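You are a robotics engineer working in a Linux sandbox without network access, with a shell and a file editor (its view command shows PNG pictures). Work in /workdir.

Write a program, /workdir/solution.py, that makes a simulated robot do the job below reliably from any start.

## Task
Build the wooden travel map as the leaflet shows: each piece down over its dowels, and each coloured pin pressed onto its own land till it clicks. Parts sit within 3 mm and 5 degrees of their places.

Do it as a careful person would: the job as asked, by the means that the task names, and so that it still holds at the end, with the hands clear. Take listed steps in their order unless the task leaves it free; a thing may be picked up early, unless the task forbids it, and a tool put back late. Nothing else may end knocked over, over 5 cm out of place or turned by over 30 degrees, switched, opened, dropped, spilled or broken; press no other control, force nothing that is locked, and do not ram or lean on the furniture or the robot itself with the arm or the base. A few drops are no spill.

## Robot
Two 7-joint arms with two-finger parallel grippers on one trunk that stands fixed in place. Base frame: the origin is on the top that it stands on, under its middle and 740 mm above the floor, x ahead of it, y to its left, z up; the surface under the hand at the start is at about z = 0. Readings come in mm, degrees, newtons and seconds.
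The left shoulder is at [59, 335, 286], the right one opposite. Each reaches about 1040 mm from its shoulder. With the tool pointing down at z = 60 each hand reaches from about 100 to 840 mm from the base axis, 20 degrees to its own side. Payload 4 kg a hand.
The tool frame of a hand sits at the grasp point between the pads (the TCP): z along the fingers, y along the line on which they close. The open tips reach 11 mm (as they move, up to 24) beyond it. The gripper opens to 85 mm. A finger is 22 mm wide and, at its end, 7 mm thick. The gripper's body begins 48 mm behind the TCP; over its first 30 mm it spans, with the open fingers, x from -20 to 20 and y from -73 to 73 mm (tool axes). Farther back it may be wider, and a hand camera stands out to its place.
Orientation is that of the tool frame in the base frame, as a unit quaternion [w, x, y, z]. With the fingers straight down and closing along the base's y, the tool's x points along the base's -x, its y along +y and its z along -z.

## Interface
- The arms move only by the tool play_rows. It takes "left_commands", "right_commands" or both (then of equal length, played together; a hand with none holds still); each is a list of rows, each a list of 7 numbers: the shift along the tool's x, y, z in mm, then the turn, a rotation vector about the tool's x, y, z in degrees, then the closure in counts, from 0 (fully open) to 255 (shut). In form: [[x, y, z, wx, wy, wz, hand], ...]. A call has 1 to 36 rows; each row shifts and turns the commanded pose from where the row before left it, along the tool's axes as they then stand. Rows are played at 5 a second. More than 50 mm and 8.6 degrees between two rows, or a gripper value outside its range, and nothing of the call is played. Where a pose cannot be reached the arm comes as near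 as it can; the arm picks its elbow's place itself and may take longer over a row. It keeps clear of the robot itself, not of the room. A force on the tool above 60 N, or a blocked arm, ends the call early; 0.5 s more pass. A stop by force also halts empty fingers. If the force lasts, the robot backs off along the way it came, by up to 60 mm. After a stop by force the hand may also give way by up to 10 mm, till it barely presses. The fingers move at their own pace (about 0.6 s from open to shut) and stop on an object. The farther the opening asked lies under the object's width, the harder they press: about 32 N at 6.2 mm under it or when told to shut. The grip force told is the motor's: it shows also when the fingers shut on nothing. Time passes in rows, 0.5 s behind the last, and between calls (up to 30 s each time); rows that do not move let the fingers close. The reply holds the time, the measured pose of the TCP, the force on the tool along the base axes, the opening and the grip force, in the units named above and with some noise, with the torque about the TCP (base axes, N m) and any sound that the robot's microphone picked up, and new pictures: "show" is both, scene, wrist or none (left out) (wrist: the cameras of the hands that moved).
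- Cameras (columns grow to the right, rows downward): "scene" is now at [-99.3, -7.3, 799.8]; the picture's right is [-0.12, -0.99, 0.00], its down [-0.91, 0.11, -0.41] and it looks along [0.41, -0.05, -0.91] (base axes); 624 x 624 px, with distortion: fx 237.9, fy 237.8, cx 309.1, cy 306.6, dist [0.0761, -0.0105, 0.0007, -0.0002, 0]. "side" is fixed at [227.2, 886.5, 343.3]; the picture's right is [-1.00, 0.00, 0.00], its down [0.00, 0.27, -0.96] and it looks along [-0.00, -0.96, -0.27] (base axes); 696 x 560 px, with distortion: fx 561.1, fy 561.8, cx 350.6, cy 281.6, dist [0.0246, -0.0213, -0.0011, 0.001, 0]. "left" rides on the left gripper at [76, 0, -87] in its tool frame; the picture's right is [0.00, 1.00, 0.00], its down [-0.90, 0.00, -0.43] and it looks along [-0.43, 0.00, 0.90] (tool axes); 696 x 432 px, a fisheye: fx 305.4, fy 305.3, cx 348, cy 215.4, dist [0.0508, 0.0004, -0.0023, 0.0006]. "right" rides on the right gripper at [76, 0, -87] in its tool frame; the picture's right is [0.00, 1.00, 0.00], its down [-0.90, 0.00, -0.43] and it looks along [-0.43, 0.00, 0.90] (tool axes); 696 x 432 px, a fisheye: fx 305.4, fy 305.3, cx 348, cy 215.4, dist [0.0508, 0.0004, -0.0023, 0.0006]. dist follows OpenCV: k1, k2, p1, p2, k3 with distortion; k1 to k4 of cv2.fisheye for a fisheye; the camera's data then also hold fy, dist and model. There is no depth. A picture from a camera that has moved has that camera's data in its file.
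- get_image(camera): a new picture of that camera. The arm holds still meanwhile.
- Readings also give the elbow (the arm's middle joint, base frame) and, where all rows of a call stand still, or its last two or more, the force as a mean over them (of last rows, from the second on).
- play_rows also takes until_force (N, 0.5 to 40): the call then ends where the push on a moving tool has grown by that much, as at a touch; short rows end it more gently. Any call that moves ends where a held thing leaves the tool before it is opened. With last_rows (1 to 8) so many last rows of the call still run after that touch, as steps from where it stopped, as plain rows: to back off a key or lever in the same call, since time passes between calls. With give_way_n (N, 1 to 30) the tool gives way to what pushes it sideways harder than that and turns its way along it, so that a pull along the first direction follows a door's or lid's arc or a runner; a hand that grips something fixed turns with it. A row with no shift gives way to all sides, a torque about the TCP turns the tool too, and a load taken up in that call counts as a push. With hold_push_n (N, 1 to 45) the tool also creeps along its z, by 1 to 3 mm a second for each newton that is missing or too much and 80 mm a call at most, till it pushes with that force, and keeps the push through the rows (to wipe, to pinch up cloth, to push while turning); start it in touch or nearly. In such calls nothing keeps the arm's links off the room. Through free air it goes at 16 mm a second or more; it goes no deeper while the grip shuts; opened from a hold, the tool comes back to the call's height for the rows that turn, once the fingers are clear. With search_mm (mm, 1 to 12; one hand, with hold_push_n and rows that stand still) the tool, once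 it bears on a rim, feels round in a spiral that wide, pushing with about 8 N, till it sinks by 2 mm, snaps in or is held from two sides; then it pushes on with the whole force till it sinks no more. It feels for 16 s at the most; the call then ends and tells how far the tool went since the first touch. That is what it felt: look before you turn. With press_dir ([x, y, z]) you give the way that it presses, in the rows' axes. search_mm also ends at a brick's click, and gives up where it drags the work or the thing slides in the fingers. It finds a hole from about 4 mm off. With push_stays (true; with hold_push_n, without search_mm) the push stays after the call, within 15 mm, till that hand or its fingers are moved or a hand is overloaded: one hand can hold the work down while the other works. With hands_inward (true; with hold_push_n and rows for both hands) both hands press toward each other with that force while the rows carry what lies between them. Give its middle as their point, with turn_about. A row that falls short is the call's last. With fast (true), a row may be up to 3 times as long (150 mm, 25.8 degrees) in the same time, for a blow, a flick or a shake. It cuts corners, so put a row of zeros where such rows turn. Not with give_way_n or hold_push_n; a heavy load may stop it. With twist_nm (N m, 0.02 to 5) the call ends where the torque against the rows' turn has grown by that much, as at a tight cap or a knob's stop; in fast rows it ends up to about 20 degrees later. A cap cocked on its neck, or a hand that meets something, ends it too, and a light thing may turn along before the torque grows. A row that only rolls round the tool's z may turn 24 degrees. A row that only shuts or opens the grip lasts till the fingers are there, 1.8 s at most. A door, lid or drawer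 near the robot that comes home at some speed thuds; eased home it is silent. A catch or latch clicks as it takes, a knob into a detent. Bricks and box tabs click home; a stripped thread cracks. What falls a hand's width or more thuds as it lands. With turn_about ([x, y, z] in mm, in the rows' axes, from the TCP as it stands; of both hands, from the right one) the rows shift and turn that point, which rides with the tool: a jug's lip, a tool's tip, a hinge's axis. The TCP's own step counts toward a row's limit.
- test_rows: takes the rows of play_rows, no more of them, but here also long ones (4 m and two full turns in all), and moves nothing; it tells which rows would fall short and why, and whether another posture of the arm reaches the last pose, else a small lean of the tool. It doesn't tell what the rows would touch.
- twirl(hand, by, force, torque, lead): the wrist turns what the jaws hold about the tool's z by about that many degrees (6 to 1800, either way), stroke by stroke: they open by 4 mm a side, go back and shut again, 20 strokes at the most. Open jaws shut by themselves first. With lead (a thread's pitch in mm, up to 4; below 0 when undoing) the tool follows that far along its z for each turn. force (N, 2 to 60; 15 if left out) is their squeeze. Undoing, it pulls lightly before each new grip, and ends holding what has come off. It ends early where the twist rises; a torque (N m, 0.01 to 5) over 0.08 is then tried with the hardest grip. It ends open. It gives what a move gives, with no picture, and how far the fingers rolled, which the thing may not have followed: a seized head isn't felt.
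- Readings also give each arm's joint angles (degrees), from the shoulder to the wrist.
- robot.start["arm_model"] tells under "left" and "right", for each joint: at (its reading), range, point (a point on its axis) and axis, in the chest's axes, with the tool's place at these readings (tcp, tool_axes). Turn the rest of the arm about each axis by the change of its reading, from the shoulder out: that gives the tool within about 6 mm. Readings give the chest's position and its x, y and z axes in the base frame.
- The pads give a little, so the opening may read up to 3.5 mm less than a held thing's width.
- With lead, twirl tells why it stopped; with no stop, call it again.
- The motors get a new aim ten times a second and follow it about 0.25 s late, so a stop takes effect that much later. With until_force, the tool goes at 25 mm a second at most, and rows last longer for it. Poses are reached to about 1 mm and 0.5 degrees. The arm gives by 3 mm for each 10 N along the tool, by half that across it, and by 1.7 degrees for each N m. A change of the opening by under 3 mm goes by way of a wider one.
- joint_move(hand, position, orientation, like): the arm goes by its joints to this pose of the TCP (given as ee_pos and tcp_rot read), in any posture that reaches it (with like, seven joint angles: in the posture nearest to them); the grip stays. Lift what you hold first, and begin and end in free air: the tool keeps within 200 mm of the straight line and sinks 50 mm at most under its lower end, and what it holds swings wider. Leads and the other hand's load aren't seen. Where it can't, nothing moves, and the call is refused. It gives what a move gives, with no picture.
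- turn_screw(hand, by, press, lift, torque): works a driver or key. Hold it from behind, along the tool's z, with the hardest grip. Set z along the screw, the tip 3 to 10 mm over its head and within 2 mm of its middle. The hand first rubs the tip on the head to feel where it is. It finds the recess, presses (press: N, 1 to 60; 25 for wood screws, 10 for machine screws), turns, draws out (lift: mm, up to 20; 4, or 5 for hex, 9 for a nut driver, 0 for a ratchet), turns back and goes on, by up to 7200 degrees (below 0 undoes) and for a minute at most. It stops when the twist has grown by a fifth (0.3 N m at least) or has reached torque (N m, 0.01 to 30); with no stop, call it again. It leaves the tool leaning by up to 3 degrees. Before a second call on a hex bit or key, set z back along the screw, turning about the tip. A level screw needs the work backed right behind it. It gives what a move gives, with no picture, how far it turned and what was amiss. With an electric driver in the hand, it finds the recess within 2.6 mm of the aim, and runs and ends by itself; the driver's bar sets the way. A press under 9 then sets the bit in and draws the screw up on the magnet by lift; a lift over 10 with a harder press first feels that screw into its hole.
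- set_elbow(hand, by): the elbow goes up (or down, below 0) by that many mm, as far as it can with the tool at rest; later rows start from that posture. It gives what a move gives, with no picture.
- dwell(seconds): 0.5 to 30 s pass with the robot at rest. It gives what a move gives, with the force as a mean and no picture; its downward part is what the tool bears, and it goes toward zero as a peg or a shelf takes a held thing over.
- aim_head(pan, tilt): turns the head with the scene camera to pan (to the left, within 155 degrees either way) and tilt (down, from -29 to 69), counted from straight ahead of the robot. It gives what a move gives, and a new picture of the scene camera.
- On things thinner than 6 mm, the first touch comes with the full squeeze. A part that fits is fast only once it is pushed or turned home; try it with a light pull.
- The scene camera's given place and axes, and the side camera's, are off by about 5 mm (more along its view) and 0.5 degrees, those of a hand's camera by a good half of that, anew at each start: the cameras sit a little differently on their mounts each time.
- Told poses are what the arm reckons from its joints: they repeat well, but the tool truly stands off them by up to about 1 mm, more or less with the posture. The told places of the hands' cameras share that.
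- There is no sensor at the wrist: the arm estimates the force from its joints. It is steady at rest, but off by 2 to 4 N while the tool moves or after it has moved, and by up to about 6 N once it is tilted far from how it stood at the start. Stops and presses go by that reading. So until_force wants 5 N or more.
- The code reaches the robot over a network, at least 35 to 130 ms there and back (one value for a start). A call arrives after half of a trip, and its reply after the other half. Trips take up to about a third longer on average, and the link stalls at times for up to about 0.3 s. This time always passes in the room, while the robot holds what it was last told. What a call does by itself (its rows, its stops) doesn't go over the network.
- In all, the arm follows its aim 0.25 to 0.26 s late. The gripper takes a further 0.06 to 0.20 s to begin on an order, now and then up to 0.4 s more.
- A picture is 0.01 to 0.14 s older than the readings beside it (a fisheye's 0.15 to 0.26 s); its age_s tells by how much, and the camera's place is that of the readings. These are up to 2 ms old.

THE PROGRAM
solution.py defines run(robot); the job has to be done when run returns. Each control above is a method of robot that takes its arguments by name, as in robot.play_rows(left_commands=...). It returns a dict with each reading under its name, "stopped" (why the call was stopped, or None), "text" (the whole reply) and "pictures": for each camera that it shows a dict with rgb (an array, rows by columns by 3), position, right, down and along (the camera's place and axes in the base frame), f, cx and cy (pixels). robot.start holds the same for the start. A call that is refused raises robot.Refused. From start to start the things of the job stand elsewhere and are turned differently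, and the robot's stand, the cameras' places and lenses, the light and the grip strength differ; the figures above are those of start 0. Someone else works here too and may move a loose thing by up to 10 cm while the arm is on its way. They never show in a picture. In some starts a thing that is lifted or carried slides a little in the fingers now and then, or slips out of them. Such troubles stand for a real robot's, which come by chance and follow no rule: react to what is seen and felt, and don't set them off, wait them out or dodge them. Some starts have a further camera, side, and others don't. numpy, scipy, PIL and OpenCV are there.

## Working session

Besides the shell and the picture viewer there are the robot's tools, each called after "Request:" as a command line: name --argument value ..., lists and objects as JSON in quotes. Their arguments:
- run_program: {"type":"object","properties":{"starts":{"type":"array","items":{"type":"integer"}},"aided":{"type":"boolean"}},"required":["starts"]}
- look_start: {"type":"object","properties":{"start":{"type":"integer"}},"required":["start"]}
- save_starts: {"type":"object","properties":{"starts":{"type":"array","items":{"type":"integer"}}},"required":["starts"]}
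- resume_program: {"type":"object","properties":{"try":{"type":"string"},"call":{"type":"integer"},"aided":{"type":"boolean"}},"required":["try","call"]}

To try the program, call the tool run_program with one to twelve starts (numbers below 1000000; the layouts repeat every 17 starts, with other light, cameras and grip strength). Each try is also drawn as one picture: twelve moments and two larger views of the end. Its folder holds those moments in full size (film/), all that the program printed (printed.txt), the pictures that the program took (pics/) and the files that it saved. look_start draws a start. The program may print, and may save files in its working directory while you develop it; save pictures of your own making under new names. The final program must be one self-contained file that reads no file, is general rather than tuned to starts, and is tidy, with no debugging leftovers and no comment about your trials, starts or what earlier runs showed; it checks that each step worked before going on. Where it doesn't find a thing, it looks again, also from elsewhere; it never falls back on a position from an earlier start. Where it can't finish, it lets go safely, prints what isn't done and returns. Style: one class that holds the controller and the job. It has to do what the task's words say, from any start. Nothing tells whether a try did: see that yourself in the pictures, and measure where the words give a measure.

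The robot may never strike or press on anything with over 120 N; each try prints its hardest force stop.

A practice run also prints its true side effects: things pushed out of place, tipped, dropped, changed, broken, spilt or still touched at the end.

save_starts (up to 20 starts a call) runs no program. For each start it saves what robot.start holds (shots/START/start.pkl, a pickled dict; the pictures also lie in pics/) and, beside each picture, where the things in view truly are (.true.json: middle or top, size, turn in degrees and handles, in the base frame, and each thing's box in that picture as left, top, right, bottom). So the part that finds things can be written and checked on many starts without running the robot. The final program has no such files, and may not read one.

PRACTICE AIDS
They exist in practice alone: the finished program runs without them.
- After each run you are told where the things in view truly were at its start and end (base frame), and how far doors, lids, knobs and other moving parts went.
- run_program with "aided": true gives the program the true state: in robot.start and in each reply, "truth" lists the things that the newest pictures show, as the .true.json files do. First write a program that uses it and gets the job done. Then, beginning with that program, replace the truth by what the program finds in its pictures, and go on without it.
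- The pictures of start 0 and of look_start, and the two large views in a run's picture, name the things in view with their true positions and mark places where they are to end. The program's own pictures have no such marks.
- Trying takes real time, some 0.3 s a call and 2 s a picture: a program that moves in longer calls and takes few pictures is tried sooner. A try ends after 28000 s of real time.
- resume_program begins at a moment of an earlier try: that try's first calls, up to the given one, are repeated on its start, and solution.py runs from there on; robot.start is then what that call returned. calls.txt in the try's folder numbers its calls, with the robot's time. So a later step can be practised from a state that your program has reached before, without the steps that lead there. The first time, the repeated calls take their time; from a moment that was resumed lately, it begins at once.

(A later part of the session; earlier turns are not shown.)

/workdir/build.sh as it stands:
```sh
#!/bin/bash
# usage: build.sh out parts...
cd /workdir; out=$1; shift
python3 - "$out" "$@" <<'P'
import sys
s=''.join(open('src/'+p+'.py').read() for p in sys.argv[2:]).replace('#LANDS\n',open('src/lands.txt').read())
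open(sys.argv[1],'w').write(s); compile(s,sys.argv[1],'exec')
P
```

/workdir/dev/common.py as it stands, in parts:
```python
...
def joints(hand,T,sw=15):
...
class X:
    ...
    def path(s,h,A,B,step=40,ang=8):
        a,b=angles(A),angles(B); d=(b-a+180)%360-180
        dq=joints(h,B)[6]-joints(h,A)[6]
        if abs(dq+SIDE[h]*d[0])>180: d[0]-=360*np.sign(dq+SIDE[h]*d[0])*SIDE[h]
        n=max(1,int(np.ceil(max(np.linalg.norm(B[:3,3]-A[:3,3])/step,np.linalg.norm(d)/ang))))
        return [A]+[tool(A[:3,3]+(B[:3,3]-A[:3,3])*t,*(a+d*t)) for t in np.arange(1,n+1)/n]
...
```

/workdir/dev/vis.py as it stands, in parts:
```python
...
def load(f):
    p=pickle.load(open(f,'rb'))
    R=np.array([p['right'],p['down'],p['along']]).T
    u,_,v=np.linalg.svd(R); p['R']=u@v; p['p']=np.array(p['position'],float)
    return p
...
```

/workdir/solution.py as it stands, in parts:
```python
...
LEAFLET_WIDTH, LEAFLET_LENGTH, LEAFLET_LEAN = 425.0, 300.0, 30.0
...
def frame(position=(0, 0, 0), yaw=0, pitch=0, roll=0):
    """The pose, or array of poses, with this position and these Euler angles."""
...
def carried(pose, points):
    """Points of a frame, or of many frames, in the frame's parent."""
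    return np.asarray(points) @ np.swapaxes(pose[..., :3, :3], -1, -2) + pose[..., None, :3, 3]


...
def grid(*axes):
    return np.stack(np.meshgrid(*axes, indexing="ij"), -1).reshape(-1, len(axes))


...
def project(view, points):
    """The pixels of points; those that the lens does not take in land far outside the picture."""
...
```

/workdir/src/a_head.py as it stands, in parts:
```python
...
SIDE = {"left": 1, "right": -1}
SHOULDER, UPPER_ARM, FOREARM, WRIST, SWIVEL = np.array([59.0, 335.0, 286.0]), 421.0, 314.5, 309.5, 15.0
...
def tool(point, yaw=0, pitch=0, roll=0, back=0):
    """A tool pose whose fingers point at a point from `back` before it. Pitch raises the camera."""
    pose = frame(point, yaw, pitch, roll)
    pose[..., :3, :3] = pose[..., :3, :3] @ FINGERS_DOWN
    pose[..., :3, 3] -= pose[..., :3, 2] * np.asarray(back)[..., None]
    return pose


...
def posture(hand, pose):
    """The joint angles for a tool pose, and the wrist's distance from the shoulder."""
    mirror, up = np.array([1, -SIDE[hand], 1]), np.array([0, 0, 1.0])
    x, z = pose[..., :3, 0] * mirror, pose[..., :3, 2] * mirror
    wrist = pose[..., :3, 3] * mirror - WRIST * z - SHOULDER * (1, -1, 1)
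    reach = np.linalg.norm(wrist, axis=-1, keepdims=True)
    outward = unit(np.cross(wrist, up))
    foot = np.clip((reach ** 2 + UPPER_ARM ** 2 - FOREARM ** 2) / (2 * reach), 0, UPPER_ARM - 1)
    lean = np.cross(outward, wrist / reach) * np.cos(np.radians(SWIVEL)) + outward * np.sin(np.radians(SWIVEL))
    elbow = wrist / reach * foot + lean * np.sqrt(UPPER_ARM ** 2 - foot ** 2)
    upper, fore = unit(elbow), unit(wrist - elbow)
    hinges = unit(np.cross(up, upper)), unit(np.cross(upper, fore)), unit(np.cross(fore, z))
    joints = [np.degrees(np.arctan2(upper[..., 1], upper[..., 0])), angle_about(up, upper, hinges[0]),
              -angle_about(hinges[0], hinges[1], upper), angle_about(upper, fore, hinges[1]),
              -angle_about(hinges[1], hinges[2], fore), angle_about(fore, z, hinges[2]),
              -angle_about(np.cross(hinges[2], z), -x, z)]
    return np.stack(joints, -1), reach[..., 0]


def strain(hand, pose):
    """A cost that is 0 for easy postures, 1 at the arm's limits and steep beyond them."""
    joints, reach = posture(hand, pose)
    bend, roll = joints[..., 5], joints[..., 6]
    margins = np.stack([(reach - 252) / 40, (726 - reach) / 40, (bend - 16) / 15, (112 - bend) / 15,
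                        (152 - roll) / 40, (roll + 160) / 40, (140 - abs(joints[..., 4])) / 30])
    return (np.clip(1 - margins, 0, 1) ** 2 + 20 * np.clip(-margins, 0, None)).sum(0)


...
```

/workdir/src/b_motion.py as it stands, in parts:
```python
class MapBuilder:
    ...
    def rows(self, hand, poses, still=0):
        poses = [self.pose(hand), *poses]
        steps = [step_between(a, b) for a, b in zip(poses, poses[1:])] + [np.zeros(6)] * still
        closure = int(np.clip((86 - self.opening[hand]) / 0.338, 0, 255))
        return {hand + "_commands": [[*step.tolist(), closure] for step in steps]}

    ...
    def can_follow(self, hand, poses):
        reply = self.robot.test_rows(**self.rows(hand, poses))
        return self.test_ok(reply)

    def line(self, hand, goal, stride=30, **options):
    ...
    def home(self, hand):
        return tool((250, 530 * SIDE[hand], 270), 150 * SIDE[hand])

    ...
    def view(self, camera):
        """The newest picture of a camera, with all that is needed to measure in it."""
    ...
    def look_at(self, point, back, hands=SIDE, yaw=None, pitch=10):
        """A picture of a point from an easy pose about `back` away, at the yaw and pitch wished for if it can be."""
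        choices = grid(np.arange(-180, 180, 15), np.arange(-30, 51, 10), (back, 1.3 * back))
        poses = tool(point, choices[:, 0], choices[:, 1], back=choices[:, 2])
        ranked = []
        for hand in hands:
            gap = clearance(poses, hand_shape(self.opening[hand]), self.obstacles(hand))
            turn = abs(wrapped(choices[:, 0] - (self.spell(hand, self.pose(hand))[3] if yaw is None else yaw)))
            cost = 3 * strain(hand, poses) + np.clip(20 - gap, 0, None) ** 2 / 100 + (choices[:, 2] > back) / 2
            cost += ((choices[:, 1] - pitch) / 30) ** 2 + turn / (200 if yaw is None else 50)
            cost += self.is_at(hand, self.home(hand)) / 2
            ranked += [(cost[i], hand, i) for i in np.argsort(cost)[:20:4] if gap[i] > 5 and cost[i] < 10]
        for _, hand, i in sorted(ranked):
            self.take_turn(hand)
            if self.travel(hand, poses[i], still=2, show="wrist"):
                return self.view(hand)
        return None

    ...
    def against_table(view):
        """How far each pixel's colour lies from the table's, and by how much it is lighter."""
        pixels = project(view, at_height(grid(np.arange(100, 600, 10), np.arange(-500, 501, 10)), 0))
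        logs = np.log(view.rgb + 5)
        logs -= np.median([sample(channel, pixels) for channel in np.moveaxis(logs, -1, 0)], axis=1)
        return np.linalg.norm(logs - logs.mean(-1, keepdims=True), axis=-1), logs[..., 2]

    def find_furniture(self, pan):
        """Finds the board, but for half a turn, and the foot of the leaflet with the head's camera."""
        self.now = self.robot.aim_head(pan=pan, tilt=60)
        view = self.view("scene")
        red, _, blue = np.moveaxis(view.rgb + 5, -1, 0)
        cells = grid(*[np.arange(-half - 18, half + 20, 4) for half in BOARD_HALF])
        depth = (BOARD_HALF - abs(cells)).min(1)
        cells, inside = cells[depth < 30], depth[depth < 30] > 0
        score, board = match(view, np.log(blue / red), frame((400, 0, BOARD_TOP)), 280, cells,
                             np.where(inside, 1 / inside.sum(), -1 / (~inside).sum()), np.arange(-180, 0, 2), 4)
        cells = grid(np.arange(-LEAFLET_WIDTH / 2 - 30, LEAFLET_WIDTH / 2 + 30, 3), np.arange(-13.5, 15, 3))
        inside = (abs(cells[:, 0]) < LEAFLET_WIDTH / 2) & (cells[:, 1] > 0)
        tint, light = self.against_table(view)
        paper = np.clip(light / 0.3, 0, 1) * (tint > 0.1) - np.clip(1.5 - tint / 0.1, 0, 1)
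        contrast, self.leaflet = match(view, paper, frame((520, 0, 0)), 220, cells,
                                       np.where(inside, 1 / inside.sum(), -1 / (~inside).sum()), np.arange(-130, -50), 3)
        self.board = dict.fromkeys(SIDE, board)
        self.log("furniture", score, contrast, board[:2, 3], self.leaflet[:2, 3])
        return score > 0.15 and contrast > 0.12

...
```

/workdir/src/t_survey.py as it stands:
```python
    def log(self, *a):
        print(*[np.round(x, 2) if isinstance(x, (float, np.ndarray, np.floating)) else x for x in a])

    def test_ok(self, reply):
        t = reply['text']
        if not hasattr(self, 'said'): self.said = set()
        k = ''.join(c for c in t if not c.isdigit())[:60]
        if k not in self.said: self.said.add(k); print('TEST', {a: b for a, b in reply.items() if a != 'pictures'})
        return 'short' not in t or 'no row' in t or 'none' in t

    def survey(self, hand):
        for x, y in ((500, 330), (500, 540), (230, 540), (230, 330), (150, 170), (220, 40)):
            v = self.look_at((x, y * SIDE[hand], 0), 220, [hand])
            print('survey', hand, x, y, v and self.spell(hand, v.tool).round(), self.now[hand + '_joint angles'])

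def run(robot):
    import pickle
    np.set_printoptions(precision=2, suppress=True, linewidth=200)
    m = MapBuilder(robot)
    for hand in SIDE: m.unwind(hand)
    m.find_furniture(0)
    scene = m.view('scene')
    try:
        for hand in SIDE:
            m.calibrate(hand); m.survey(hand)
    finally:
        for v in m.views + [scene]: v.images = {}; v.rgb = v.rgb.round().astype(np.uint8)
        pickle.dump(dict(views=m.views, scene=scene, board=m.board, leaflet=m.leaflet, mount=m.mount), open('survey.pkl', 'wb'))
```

View /workdir/tmp/m.png

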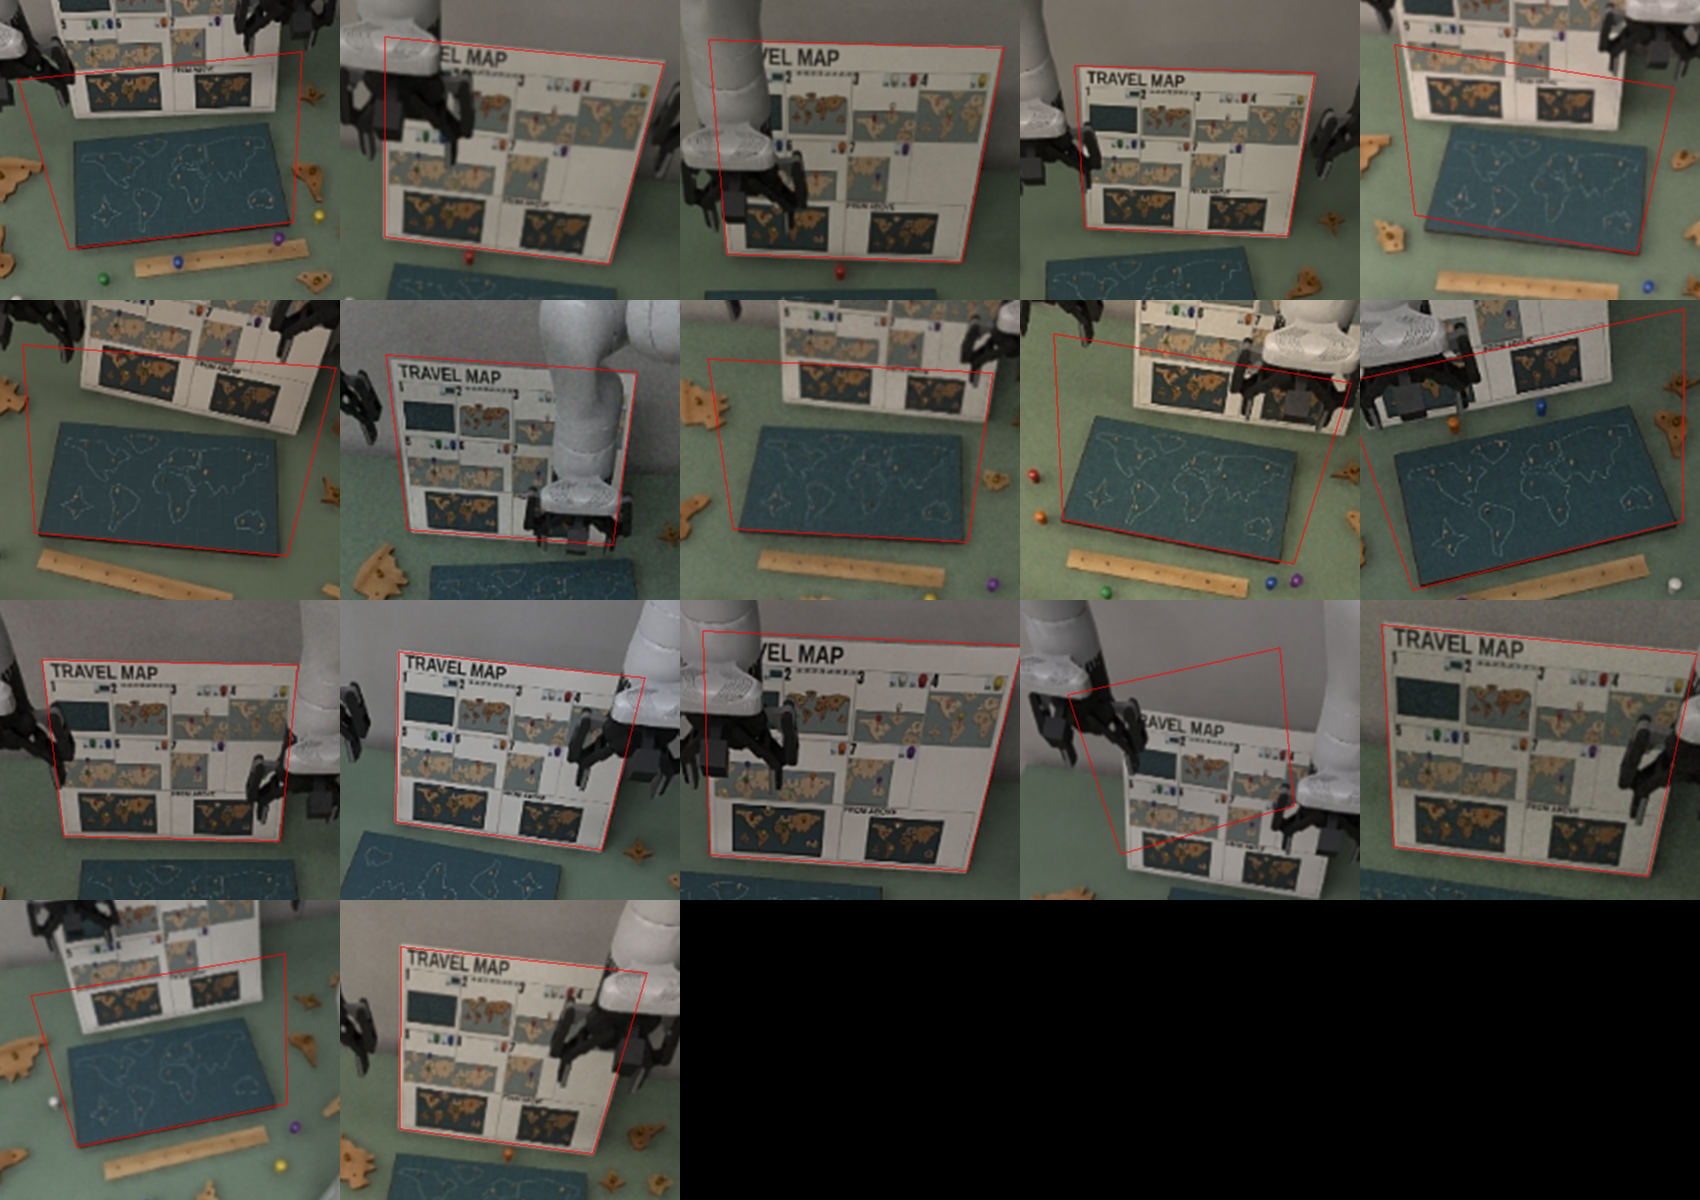

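```bash
cd /workdir; python3 - <<'E'
s=open('src/b_motion.py').read()
s=s.replace("paper = np.clip(light / 0.3, 0, 1) * (tint > 0.1) - np.clip(1.5 - tint / 0.1, 0, 1)","paper = np.clip(light / 0.3, 0, 1) - 0.6 * np.clip(1.5 - tint / 0.07, 0, 1)")
s=s.replace('''        inside = (abs(cells[:, 0]) < LEAFLET_WIDTH / 2) & (cells[:, 1] > 0)
''','''        cells = np.vstack([cells, grid((-1, 1), np.arange(-13.5, 15, 3), np.arange(15, 60, 3)) @ [
            (LEAFLET_WIDTH / 2, 0), (1, 0), (0, 1)]]) if 0 else cells
        inside = (abs(cells[:, 0]) < LEAFLET_WIDTH / 2) & (cells[:, 1] > 0)
''') if 0 else s
open('src/b_motion.py','w').write(s)
E
./build.sh solution.py a_head b_motion t_survey; python3 - <<'E'
import sys; sys.path.insert(0,'/workdir')
from solution import *
import pickle,time
np.set_printoptions(precision=2,suppress=True,linewidth=200)
tiles=[]
for s in range(17):
    d=pickle.load(open(f'/workdir/shots/{s}/start.pkl','rb'))
    m=MapBuilder(SimpleNamespace(start=d,aim_head=lambda **k:d)); t=time.time(); m.find_furniture(0)
    v=m.view('scene'); tint,light=m.against_table(v)
    paper = np.clip(light / 0.3, 0, 1) - 0.6 * np.clip(1.5 - tint / 0.07, 0, 1)
    im=cv2.resize(np.dstack([np.uint8((paper+.6)*159)]*3),None,fx=2,fy=2)
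    sheet=m.leaflet@frame(roll=60); uv=project(v,carried(sheet,[(-212,0,0),(212,0,0),(212,300,0),(-212,300,0)]))*2+.5
    cv2.polylines(im,[uv.round().astype(np.int32)],True,(255,0,0)); c=uv[:2].mean(0).astype(int)
    tiles.append(cv2.getRectSubPix(im,(340,240),(float(c[0]),float(c[1]))))
tiles+=[tiles[0]*0]*3
cv2.imwrite('/workdir/tmp/m.png',np.vstack([np.hstack(tiles[i:i+5]) for i in range(0,20,5)])[...,::-1])
E
```

```text
furniture 0.33 1.18 [432. -16.] [601. -24.]
furniture 0.34 1.21 [432.   0.] [616.  24.]
furniture 0.35 1.25 [408.   8.] [601. -27.]
furniture 0.32 1.18 [408. -20.] [ 580. -102.]
furniture 0.32 1.02 [400. 112.] [553. 183.]
furniture 0.34 1.21 [432. 104.] [613. 105.]
furniture 0.31 0.91 [380.  56.] [556. 123.]
furniture 0.32 1.15 [424. 116.] [607.  84.]
furniture 0.33 1.12 [440.  96.] [613.  12.]
furniture 0.35 0.93 [ 424. -120.] [610. -99.]
furniture 0.34 1.24 [420.   0.] [598.  33.]
furniture 0.34 1.22 [456. 136.] [625.  66.]
furniture 0.34 1.25 [408. 104.] [568. -21.]
furniture 0.33 1.02 [368.  60.] [523. 159.]
furniture 0.35 1.21 [380. 156.] [565.  96.]
furniture 0.31 1.03 [416. -92.] [ 574. -144.]
furniture 0.34 1.21 [432.   4.] [616.   3.]
```

View /workdir/tmp/m.png

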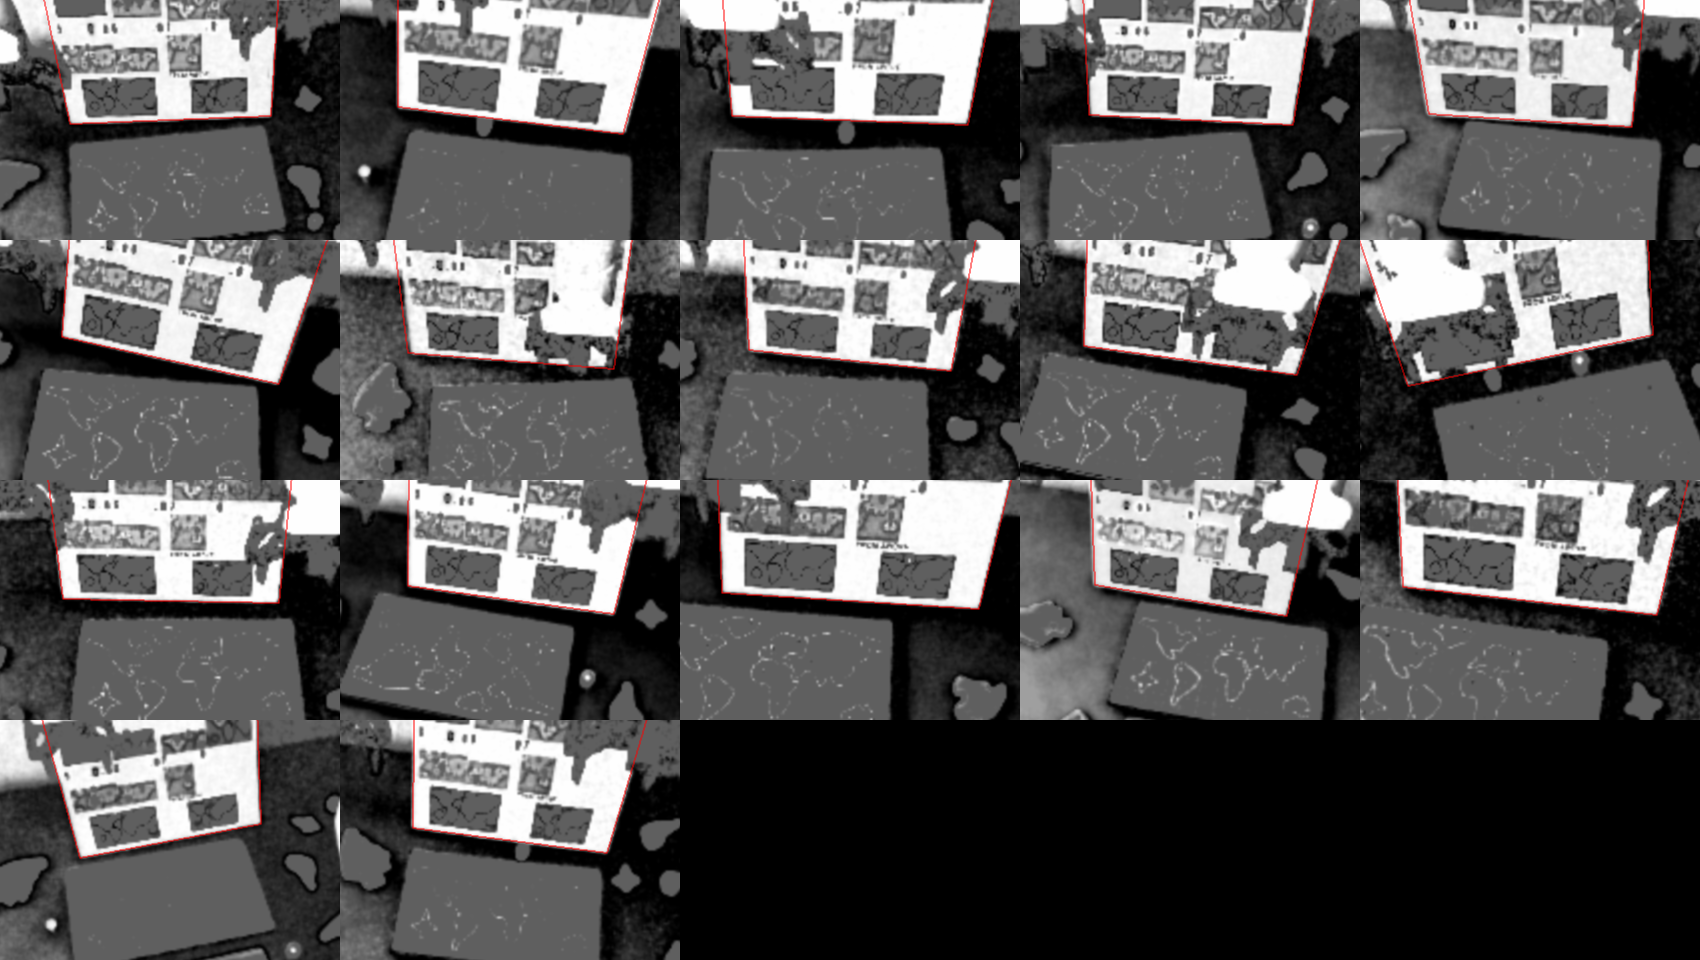

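```bash
cd /workdir; sed -i 's/return score > 0.15 and contrast > 0.12/return score > 0.15 and contrast > 0.75/' src/b_motion.py; ./build.sh solution.py a_head b_motion t_survey
```

```text
(no output)
```

Request:
run_program --starts '[12]'

```text
start 12: the program ran to its end; ended at 105 s after 88 calls; force stops 0; side effects: none; picture: runs/006_start12/film.png
truly, at the start (base frame, mm): map board middle [406.0, 102.0, 12.0], turned -90.0 degrees; north america piece middle [383.0, -240.0, 15.0], turned 26.0 degrees; south america piece middle [245.0, -401.0, 15.0], turned -126.0 degrees; greenland piece middle [133.0, -211.0, 15.0], turned -152.0 degrees; europe piece middle [225.0, 243.0, 15.0], turned -87.0 degrees; africa piece middle [127.0, 464.0, 15.0], turned -45.0 degrees; asia piece middle [483.0, 400.0, 15.0], turned -178.0 degrees; australia piece middle [352.0, -361.0, 15.0], turned 81.0 degrees; compass rose middle [602.0, -360.0, 11.0], turned -160.0 degrees; red map pin middle [267.0, -178.0, 14.0], turned 78.0 degrees; yellow map pin middle [82.0, 34.0, 14.0], turned -21.0 degrees; white map pin middle [109.0, 184.0, 14.0], turned 114.0 degrees; blue map pin middle [279.0, -242.0, 14.0], turned 66.0 degrees; green map pin middle [207.0, 310.0, 14.0], turned -141.0 degrees; orange map pin middle [250.0, 116.0, 14.0], turned -81.0 degrees; purple map pin middle [454.0, -385.0, 14.0], turned -173.0 degrees
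truly, at the end (base frame, mm): map board middle [406.0, 102.0, 12.0], turned -90.0 degrees; north america piece middle [383.0, -240.0, 15.0], turned 26.0 degrees; south america piece middle [245.0, -401.0, 15.0], turned -126.0 degrees; greenland piece middle [133.0, -211.0, 15.0], turned -152.0 degrees; europe piece middle [225.0, 243.0, 15.0], turned -87.0 degrees; africa piece middle [127.0, 464.0, 15.0], turned -45.0 degrees; asia piece middle [483.0, 400.0, 15.0], turned -178.0 degrees; australia piece middle [352.0, -361.0, 15.0], turned 81.0 degrees; compass rose middle [602.0, -360.0, 11.0], turned -160.0 degrees; red map pin middle [267.0, -178.0, 14.0], turned 78.0 degrees; yellow map pin middle [82.0, 34.0, 14.0], turned -21.0 degrees; white map pin middle [109.0, 184.0, 14.0], turned 114.0 degrees; blue map pin middle [279.0, -242.0, 14.0], turned 66.0 degrees; green map pin middle [207.0, 310.0, 14.0], turned -141.0 degrees; orange map pin middle [250.0, 116.0, 14.0], turned -81.0 degrees; purple map pin middle [454.0, -385.0, 14.0], turned -173.0 degrees
ht hand would fall short: row 3, 4, 5 (row 3: joint 1, 7 at its end (1 is at the shoulder); short by 9.0 mm and 0.0 degrees; another posture of the arm reaches the last pose)', 'right hand would fall short': 'row 3, 4, 5 (row 3: joint 1, 7 at its end (1 is at the shoulder); short by 9.0 mm and 0.0 degrees; another posture of the arm reaches the last pose)'}
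TEST {'stopped': None, 'text': 'right hand would fall short: row 3, 4, 5 (row 3: joint 1 at its end (1 is at the shoulder); short by 13.0 mm and 1.0 degrees; another posture of the arm reaches the last pose)', 'right hand would fall short': 'row 3, 4, 5 (row 3: joint 1 at its end (1 is at the shoulder); short by 13.0 mm and 1.0 degrees; another posture of the arm reaches the last pose)'}
survey right 500 540 [ 467. -559.  216. -150.   10.   -0.] [-175.5, -40.5, -107.5, 93.7, -49.2, 78.8, 106.5]
TEST {'stopped': None, 'text': 'right hand would fall short: row 1, 2, 3, 4 (row 1: joint 1 at its end (1 is at the shoulder); short by 6.0 mm and 1.0 degrees; another posture of the arm reaches the last pose)', 'right hand would fall short': 'row 1, 2, 3, 4 (row 1: joint 1 at its end (1 is at the shoulder); short by 6.0 mm and 1.0 degrees; another posture of the arm reaches the last pose)'}
TEST {'stopped': None, 'text': 'right hand would fall short: row 2, 3, 4, 5, 6 (row 2: joint 1 at its end (1 is at the shoulder); short by 28.0 mm and 12.0 degrees; another posture of the arm reaches the last pose)', 'right hand would fall short': 'row 2, 3, 4, 5, 6 (row 2: joint 1 at its end (1 is at the shoulder); short by 28.0 mm and 12.0 degrees; another posture of the arm reaches the last pose)'}
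TEST {'stopped': None, 'text': 'right hand would fall short: row 2, 3, 4, 5, 6, 7 (row 2: joint 1 at its end (1 is at the shoulder); short by 30.0 mm and 10.0 degrees; another posture of the arm reaches the last pose)', 'right hand would fall short': 'row 2, 3, 4, 5, 6, 7 (row 2: joint 1 at its end (1 is at the shoulder); short by 30.0 mm and 10.0 degrees; another posture of the arm reaches the last pose)'}
survey right 230 540 [ 229. -540.  219. -180.    0.    0.] [-161.5, -31.6, -77.1, 121.7, -33.1, 69.4, 99.5]
survey right 230 330 [ 230. -330.  221. -180.    0.   -0.] [-115.3, -53.7, -43.6, 134.0, -34.0, 90.7, 85.8]
survey right 150 170 [ 113. -170.  217. -180.   10.   -0.] [-40.8, -65.5, -34.5, 136.4, -34.6, 93.2, 16.3]
survey right 220 40 [ 182.  -40.  217. -180.   10.   -0.] [-46.0, -52.7, -68.5, 118.3, -46.2, 78.4, -9.2]
```

```bash
cd /workdir; cut -c1-330 runs/006_start12/printed.txt | head -50; head -8 runs/006_start12/calls.txt | cut -c1-400
```

```text
furniture 0.34 1.2 [408. 104.] [568. -24.]
TEST {'stopped': None, 'text': 'every row is in reach', 'every row is in reach': ''}
board 1274 1275 [408.22 102.63  12.65]
board 1109 1118 [406.54 104.22  12.09]
board 1292 1293 [405.52 102.53  11.95]
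board 1142 1145 [404.93 101.96  11.56]
board 1255 1259 [404.01 102.28  13.  ]
board 1035 1037 [406.59 103.56  11.98]
calibrated left [-1.28 -1.36 -3.24 -0.18  0.39  0.17] [406.36 102.17  14.86] 1.18
survey left 500 330 [510. 366. 218.  75.  10.  -0.] [-44.5, 39.1, -58.4, 88.1, 24.1, 71.8, 89.4]
survey left 500 540 [500. 578. 216.  90.  10.  -0.] [-61.1, 45.1, -53.5, 74.7, 25.7, 78.9, 100.9]
survey left 230 540 [211. 572. 217. 120.  10.  -0.] [-118.9, 17.3, -63.7, 116.1, 7.5, 60.5, 111.4]
survey left 230 330 [220. 368. 218. 105.  10.   0.] [-111.7, -26.0, -51.1, 134.7, -27.5, 73.0, 150.7]
survey left 150 170 [148. 170. 220. 105.  -0.  -0.] [-42.0, -42.8, -51.3, 132.6, -32.6, 79.1, 81.5]
survey left 220 40 [211.  77. 216. 105.  10.   0.] [-54.4, -38.8, -68.0, 126.3, -47.6, 72.6, 81.3]
board 1303 1304 [403.45 103.63  14.98]
board 1148 1151 [405.61 105.16  13.53]
board 1282 1283 [408.   104.72  15.04]
board 1182 1182 [407.75 102.56  14.14]
board 1274 1279 [407.16 103.79  13.06]
board 1096 1099 [404.77 104.38  13.91]
calibrated right [ 0.72  1.02 -0.9  -0.25  0.03  0.37] [406.01 103.03  15.43] 1.21
survey right 500 330 [ 512. -366.  216.  -75.   10.    0.] [-165.2, -33.1, -134.3, 88.3, -31.3, 76.8, 142.4]
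TEST {'stopped': None, 'text': 'right hand would fall short: row 4 (row 4: joint 1 at its end (1 is at the shoulder); short by 40.0 mm and 3.0 degrees; another posture of the arm reaches the last pose)', 'right hand would fall short': 'row 4 (row 4: joint 1 at its end (1 is at the shoulder); short by 40.0 mm and 3.0 degrees; ano
TEST {'stopped': None, 'text': 'right hand would fall short: row 3, 4 (row 3: joint 1 at its end (1 is at the shoulder); short by 11.0 mm and 1.0 degrees; another posture of the arm reaches the last pose)', 'right hand would fall short': 'row 3, 4 (row 3: joint 1 at its end (1 is at the shoulder); short by 11.0 mm and 1.0 degree
TEST {'stopped': None, 'text': 'right hand would fall short: row 3, 4, 5 (row 3: joint 1, 7 at its end (1 is at the shoulder); short by 9.0 mm and 0.0 degrees; another posture of the arm reaches the last pose)', 'right hand would fall short': 'row 3, 4, 5 (row 3: joint 1, 7 at its end (1 is at the shoulder); short by 9.0 mm and 
TEST {'stopped': None, 'text': 'right hand would fall short: row 3, 4, 5 (row 3: joint 1 at its end (1 is at the shoulder); short by 13.0 mm and 1.0 degrees; another posture of the arm reaches the last pose)', 'right hand would fall short': 'row 3, 4, 5 (row 3: joint 1 at its end (1 is at the shoulder); short by 13.0 mm and 1.0 
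survey right 500 540 [ 467. -559.  216. -150.   10.   -0.] [-175.5, -40.5, -107.5, 93.7, -49.2, 78.8, 106.5]
TEST {'stopped': None, 'text': 'right hand would fall short: row 1, 2, 3, 4 (row 1: joint 1 at its end (1 is at the shoulder); short by 6.0 mm and 1.0 degrees; another posture of the arm reaches the last pose)', 'right hand would fall short': 'row 1, 2, 3, 4 (row 1: joint 1 at its end (1 is at the shoulder); short by 6.0 mm and 
TEST {'stopped': None, 'text': 'right hand would fall short: row 2, 3, 4, 5, 6 (row 2: joint 1 at its end (1 is at the shoulder); short by 28.0 mm and 12.0 degrees; another posture of the arm reaches the last pose)', 'right hand would fall short': 'row 2, 3, 4, 5, 6 (row 2: joint 1 at its end (1 is at the shoulder); short by 28.
TEST {'stopped': None, 'text': 'right hand would fall short: row 2, 3, 4, 5, 6, 7 (row 2: joint 1 at its end (1 is at the shoulder); short by 30.0 mm and 10.0 degrees; another posture of the arm reaches the last pose)', 'right hand would fall short': 'row 2, 3, 4, 5, 6, 7 (row 2: joint 1 at its end (1 is at the shoulder); short 
survey right 230 540 [ 229. -540.  219. -180.    0.    0.] [-161.5, -31.6, -77.1, 121.7, -33.1, 69.4, 99.5]
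survey right 230 330 [ 230. -330.  221. -180.    0.   -0.] [-115.3, -53.7, -43.6, 134.0, -34.0, 90.7, 85.8]
survey right 150 170 [ 113. -170.  217. -180.   10.   -0.] [-40.8, -65.5, -34.5, 136.4, -34.6, 93.2, 16.3]
survey right 220 40 [ 182.  -40.  217. -180.   10.   -0.] [-46.0, -52.7, -68.5, 118.3, -46.2, 78.4, -9.2]
1 6.7 s joint_move
2 18.5 s joint_move
3 19.6 s aim_head
4 20.1 s test_rows
5 23.9 s play_rows
6 24.2 s test_rows
7 27.1 s play_rows
8 27.4 s test_rows
```

View /workdir/runs/006_start12/film.png

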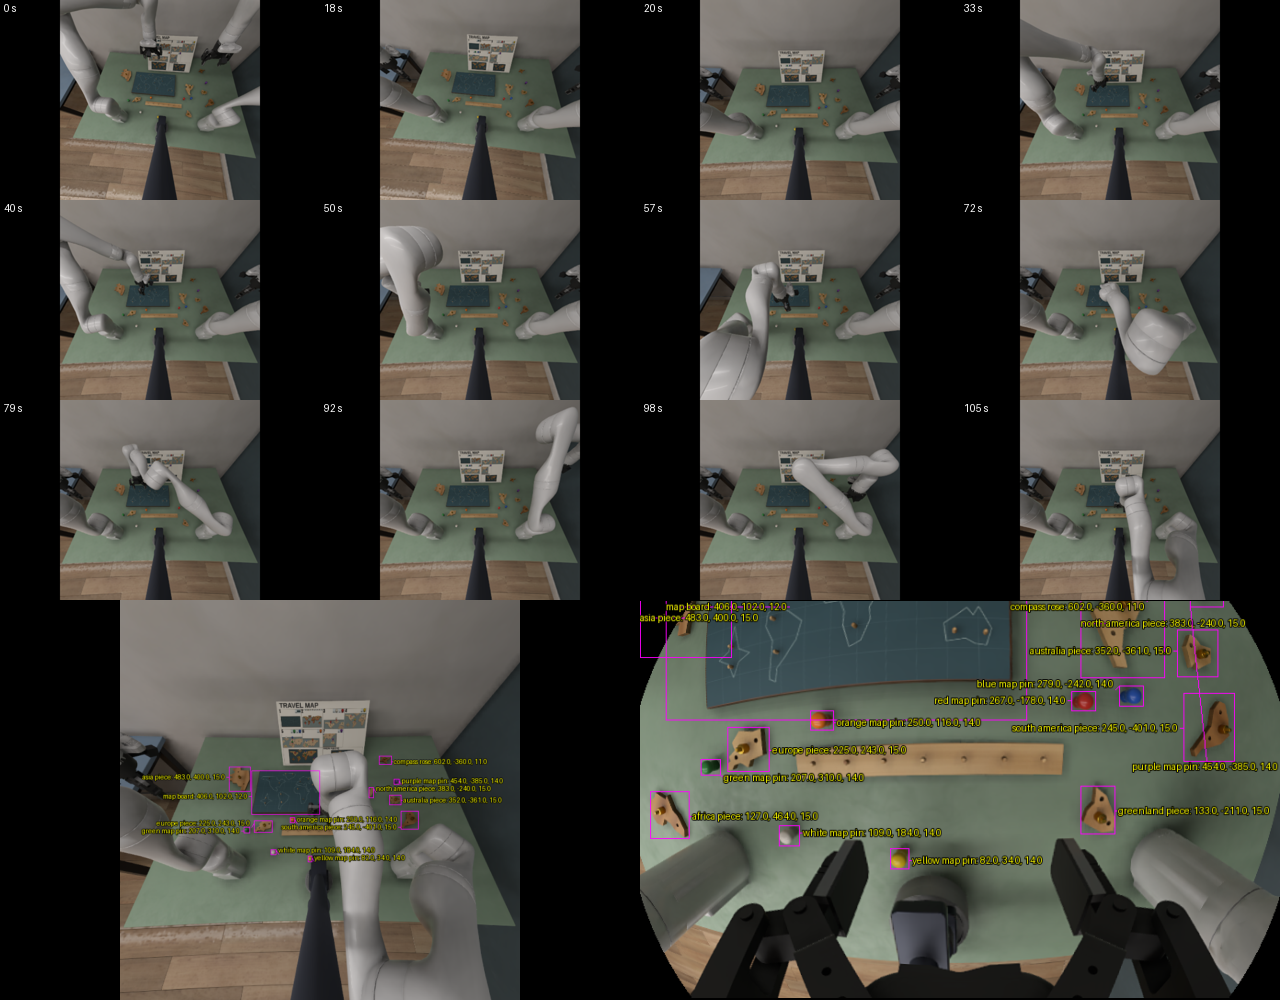

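```bash
cd /workdir; python3 - <<'E'
s=open('src/a_head.py').read()
s=s.replace('''"""The joint angles for a tool pose, and the wrist's distance from the shoulder."""''','''"""The joint angles for a tool pose, the wrist's distance from the shoulder, and the upper arm's rise."""''')
s=s.replace("    return np.stack(joints, -1), reach[..., 0]\n","    rise = np.degrees(np.arcsin(wrist[..., 2:] / reach) + np.arccos(foot / UPPER_ARM))\n    return np.stack(joints, -1), reach[..., 0], rise[..., 0]\n")
s=s.replace("    joints, reach = posture(hand, pose)","    joints, reach, rise = posture(hand, pose)")
s=s.replace("(140 - abs(joints[..., 4])) / 30])","(140 - abs(joints[..., 4])) / 30, (84 - rise) / 8])")
open('src/a_head.py','w').write(s)
s=open('src/b_motion.py').read()
s=s.replace("tool((250, 530 * SIDE[hand], 270), 150 * SIDE[hand])","tool((330, 570 * SIDE[hand], 190), 150 * SIDE[hand])")
s=s.replace('''        reply = self.robot.test_rows(**self.rows(hand, poses))
        return self.test_ok(reply)''','''        reply = self.robot.test_rows(**self.rows(hand, poses))
        if "fall short" in reply["text"]: self.log("TEST", reply["text"][:150])
        return "fall short" not in reply["text"]''')
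s=s.replace("(back, 1.3 * back))","(back, 0.75 * back, 1.25 * back))").replace("(choices[:, 2] > back) / 2","(choices[:, 2] != back) / 2")
open('src/b_motion.py','w').write(s)
s=open('src/t_survey.py').read()
s=s[:s.index("    def test_ok")]+s[s.index("    def survey"):]
s=s.replace("((500, 330), (500, 540), (230, 540), (230, 330), (150, 170), (220, 40))","((200, 40), (130, 170), (250, 320), (520, 330), (500, 540), (220, 520))")
s=s.replace("220, [hand])","200, [hand])")
s=s.replace("            print('survey'","            self.said = self.__dict__.get('said', []) + [('survey'").replace("self.now[hand + '_joint angles'])\n","self.now[hand + '_joint angles'])]\n")
s=s.replace("    finally:\n","    finally:\n        open('said.txt', 'w').write('\\n'.join(map(str, m.said)))\n")
s=s.replace("        print(*[np","        print(file=open('log.txt', 'a'), *[np")
open('src/t_survey.py','w').write(s)
E
./build.sh solution.py a_head b_motion t_survey
```

```text
(no output)
```

Request:
run_program --starts '[27,23,26,28]'

```text
start 27: the program ran to its end; ended at 92 s after 53 calls; force stops 0; side effects: none; picture: runs/007_start27/film.png
truly, at the start (base frame, mm): map board middle [425.0, 0.0, 12.0], turned -90.0 degrees; north america piece middle [189.0, -283.0, 15.0], turned 2.0 degrees; south america piece middle [456.0, -496.0, 15.0], turned 50.0 degrees; greenland piece middle [325.0, -357.0, 15.0], turned -75.0 degrees; europe piece middle [136.0, 62.0, 15.0], turned 66.0 degrees; africa piece middle [177.0, 423.0, 15.0], turned -180.0 degrees; asia piece middle [473.0, 407.0, 15.0], turned 65.0 degrees; australia piece middle [375.0, -272.0, 15.0], turned -105.0 degrees; compass rose middle [496.0, -328.0, 11.0], turned -175.0 degrees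; red map pin middle [255.0, -146.0, 20.0], turned 86.0 degrees; yellow map pin middle [218.0, 91.0, 9.0], turned 96.0 degrees; white map pin middle [282.0, 150.0, 9.0], turned 76.0 degrees; blue map pin middle [298.0, 245.0, 14.0], turned -139.0 degrees; green map pin middle [343.0, 289.0, 14.0], turned 33.0 degrees; orange map pin middle [147.0, -93.0, 14.0], turned -54.0 degrees; purple map pin middle [242.0, -194.0, 14.0], turned 13.0 degrees
truly, at the end (base frame, mm): map board middle [425.0, 0.0, 12.0], turned -90.0 degrees; north america piece middle [189.0, -283.0, 15.0], turned 2.0 degrees; south america piece middle [456.0, -496.0, 15.0], turned 50.0 degrees; greenland piece middle [325.0, -357.0, 15.0], turned -75.0 degrees; europe piece middle [136.0, 62.0, 15.0], turned 66.0 degrees; africa piece middle [177.0, 423.0, 15.0], turned -180.0 degrees; asia piece middle [473.0, 407.0, 15.0], turned 65.0 degrees; australia piece middle [375.0, -272.0, 15.0], turned -105.0 degrees; compass rose middle [496.0, -328.0, 11.0], turned -175.0 degrees; red map pin middle [255.0, -146.0, 20.0], turned 86.0 degrees; yellow map pin middle [218.0, 91.0, 9.0], turned 96.0 degrees; white map pin middle [282.0, 150.0, 9.0], turned 76.0 degrees; blue map pin middle [298.0, 245.0, 14.0], turned -139.0 degrees; green map pin middle [343.0, 289.0, 14.0], turned 33.0 degrees; orange map pin middle [147.0, -93.0, 14.0], turned -54.0 degrees; purple map pin middle [242.0, -194.0, 14.0], turned 13.0 degrees

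start 23: the program ran to its end; ended at 92 s after 53 calls; force stops 0; side effects: none; picture: runs/007_start23/film.png
truly, at the start (base frame, mm): map board middle [390.0, 60.0, 12.0], turned -82.0 degrees; north america piece middle [32.0, -148.0, 15.0], turned -32.0 degrees; south america piece middle [244.0, -243.0, 15.0], turned -143.0 degrees; greenland piece middle [479.0, -388.0, 15.0], turned -152.0 degrees; europe piece middle [117.0, 235.0, 15.0], turned -80.0 degrees; africa piece middle [221.0, 456.0, 15.0], turned -1.0 degrees; asia piece middle [453.0, 363.0, 15.0], turned -19.0 degrees; australia piece middle [237.0, -373.0, 15.0], turned -95.0 degrees; compass rose middle [612.0, -204.0, 11.0], turned -77.0 degrees; red map pin middle [14.0, 239.0, 14.0], turned 28.0 degrees; yellow map pin middle [144.0, 64.0, 14.0], turned 74.0 degrees; white map pin middle [145.0, -32.0, 14.0], turned 115.0 degrees; blue map pin middle [192.0, 294.0, 14.0], turned -8.0 degrees; green map pin middle [78.0, 101.0, 14.0], turned 136.0 degrees; orange map pin middle [302.0, 322.0, 14.0], turned -154.0 degrees; purple map pin middle [144.0, 9.0, 14.0], turned 111.0 degrees
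truly, at the end (base frame, mm): map board middle [390.0, 60.0, 12.0], turned -82.0 degrees; north america piece middle [32.0, -148.0, 15.0], turned -32.0 degrees; south america piece middle [244.0, -243.0, 15.0], turned -143.0 degrees; greenland piece middle [479.0, -388.0, 15.0], turned -152.0 degrees; europe piece middle [117.0, 235.0, 15.0], turned -80.0 degrees; africa piece middle [221.0, 456.0, 15.0], turned -1.0 degrees; asia piece middle [453.0, 363.0, 15.0], turned -19.0 degrees; australia piece middle [237.0, -373.0, 15.0], turned -95.0 degrees; compass rose middle [612.0, -204.0, 11.0], turned -77.0 degrees; red map pin middle [14.0, 239.0, 14.0], turned 28.0 degrees; yellow map pin middle [144.0, 64.0, 14.0], turned 74.0 degrees; white map pin middle [145.0, -32.0, 14.0], turned 115.0 degrees; blue map pin middle [192.0, 294.0, 14.0], turned -8.0 degrees; green map pin middle [78.0, 101.0, 14.0], turned 136.0 degrees; orange map pin middle [302.0, 322.0, 14.0], turned -154.0 degrees; purple map pin middle [144.0, 9.0, 14.0], turned 111.0 degrees

start 26: the program ran to its end; ended at 95 s after 53 calls; force stops 0; side effects: none; picture: runs/007_start26/film.png
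truly, at the start (base frame, mm): map board middle [417.0, -123.0, 12.0], turned -89.0 degrees; north america piece middle [159.0, -448.0, 15.0], turned -72.0 degrees; south america piece middle [471.0, -382.0, 15.0], turned -90.0 degrees; greenland piece middle [312.0, -487.0, 15.0], turned 82.0 degrees; europe piece middle [486.0, 240.0, 15.0], turned 75.0 degrees; africa piece middle [366.0, 197.0, 15.0], turned -170.0 degrees; asia piece middle [625.0, 276.0, 15.0], turned -16.0 degrees; australia piece middle [476.0, -483.0, 15.0], turned 117.0 degrees; compass rose middle [565.0, -425.0, 11.0], turned 180.0 degrees; red map pin middle [155.0, -308.0, 14.0], turned -134.0 degrees; yellow map pin middle [166.0, -4.0, 14.0], turned 107.0 degrees; white map pin middle [203.0, -285.0, 14.0], turned 157.0 degrees; blue map pin middle [570.0, -177.0, 14.0], turned -87.0 degrees; green map pin middle [196.0, 228.0, 14.0], turned 64.0 degrees; orange map pin middle [569.0, -28.0, 14.0], turned 46.0 degrees; purple map pin middle [245.0, 21.0, 20.0], turned -65.0 degrees
truly, at the end (base frame, mm): map board middle [417.0, -123.0, 12.0], turned -89.0 degrees; north america piece middle [159.0, -448.0, 15.0], turned -72.0 degrees; south america piece middle [471.0, -382.0, 15.0], turned -90.0 degrees; greenland piece middle [312.0, -487.0, 15.0], turned 82.0 degrees; europe piece middle [486.0, 240.0, 15.0], turned 75.0 degrees; africa piece middle [366.0, 197.0, 15.0], turned -170.0 degrees; asia piece middle [625.0, 276.0, 15.0], turned -16.0 degrees; australia piece middle [476.0, -483.0, 15.0], turned 117.0 degrees; compass rose middle [565.0, -425.0, 11.0], turned 180.0 degrees; red map pin middle [155.0, -308.0, 14.0], turned -134.0 degrees; yellow map pin middle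 [166.0, -4.0, 14.0], turned 107.0 degrees; white map pin middle [203.0, -285.0, 14.0], turned 157.0 degrees; blue map pin middle [570.0, -177.0, 14.0], turned -87.0 degrees; green map pin middle [196.0, 228.0, 14.0], turned 64.0 degrees; orange map pin middle [569.0, -28.0, 14.0], turned 46.0 degrees; purple map pin middle [245.0, 21.0, 20.0], turned -65.0 degrees

start 28: the program ran to its end; ended at 95 s after 53 calls; force stops 0; side effects: none; picture: runs/007_start28/film.png
truly, at the start (base frame, mm): map board middle [451.0, 131.0, 12.0], turned 87.0 degrees; north america piece middle [112.0, -178.0, 15.0], turned 26.0 degrees; south america piece middle [404.0, -173.0, 15.0], turned 102.0 degrees; greenland piece middle [561.0, -312.0, 15.0], turned 59.0 degrees; europe piece middle [132.0, 46.0, 15.0], turned 65.0 degrees; africa piece middle [281.0, 559.0, 15.0], turned 152.0 degrees; asia piece middle [513.0, 441.0, 15.0], turned 175.0 degrees; australia piece middle [341.0, -399.0, 15.0], turned -163.0 degrees; compass rose middle [627.0, -220.0, 11.0], turned -86.0 degrees; red map pin middle [305.0, 461.0, 14.0], turned -61.0 degrees; yellow map pin middle [231.0, 81.0, 14.0], turned -160.0 degrees; white map pin middle [205.0, 228.0, 14.0], turned 128.0 degrees; blue map pin middle [288.0, 72.0, 20.0], turned 69.0 degrees; green map pin middle [267.0, -33.0, 20.0], turned -54.0 degrees; orange map pin middle [278.0, 387.0, 14.0], turned -57.0 degrees; purple map pin middle [445.0, -106.0, 14.0], turned 122.0 degrees
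truly, at the end (base frame, mm): map board middle [451.0, 131.0, 12.0], turned 87.0 degrees; north america piece middle [112.0, -178.0, 15.0], turned 26.0 degrees; south america piece middle [404.0, -173.0, 15.0], turned 102.0 degrees; greenland piece middle [561.0, -312.0, 15.0], turned 59.0 degrees; europe piece middle [132.0, 46.0, 15.0], turned 65.0 degrees; africa piece middle [281.0, 559.0, 15.0], turned 152.0 degrees; asia piece middle [513.0, 441.0, 15.0], turned 175.0 degrees; australia piece middle [341.0, -399.0, 15.0], turned -163.0 degrees; compass rose middle [627.0, -220.0, 11.0], turned -86.0 degrees; red map pin middle [305.0, 461.0, 14.0], turned -61.0 degrees; yellow map pin middle [231.0, 81.0, 14.0], turned -160.0 degrees; white map pin middle [205.0, 228.0, 14.0], turned 128.0 degrees; blue map pin middle [288.0, 72.0, 20.0], turned 69.0 degrees; green map pin middle [267.0, -33.0, 20.0], turned -54.0 degrees; orange map pin middle [278.0, 387.0, 14.0], turned -57.0 degrees; purple map pin middle [445.0, -106.0, 14.0], turned 122.0 degrees
```

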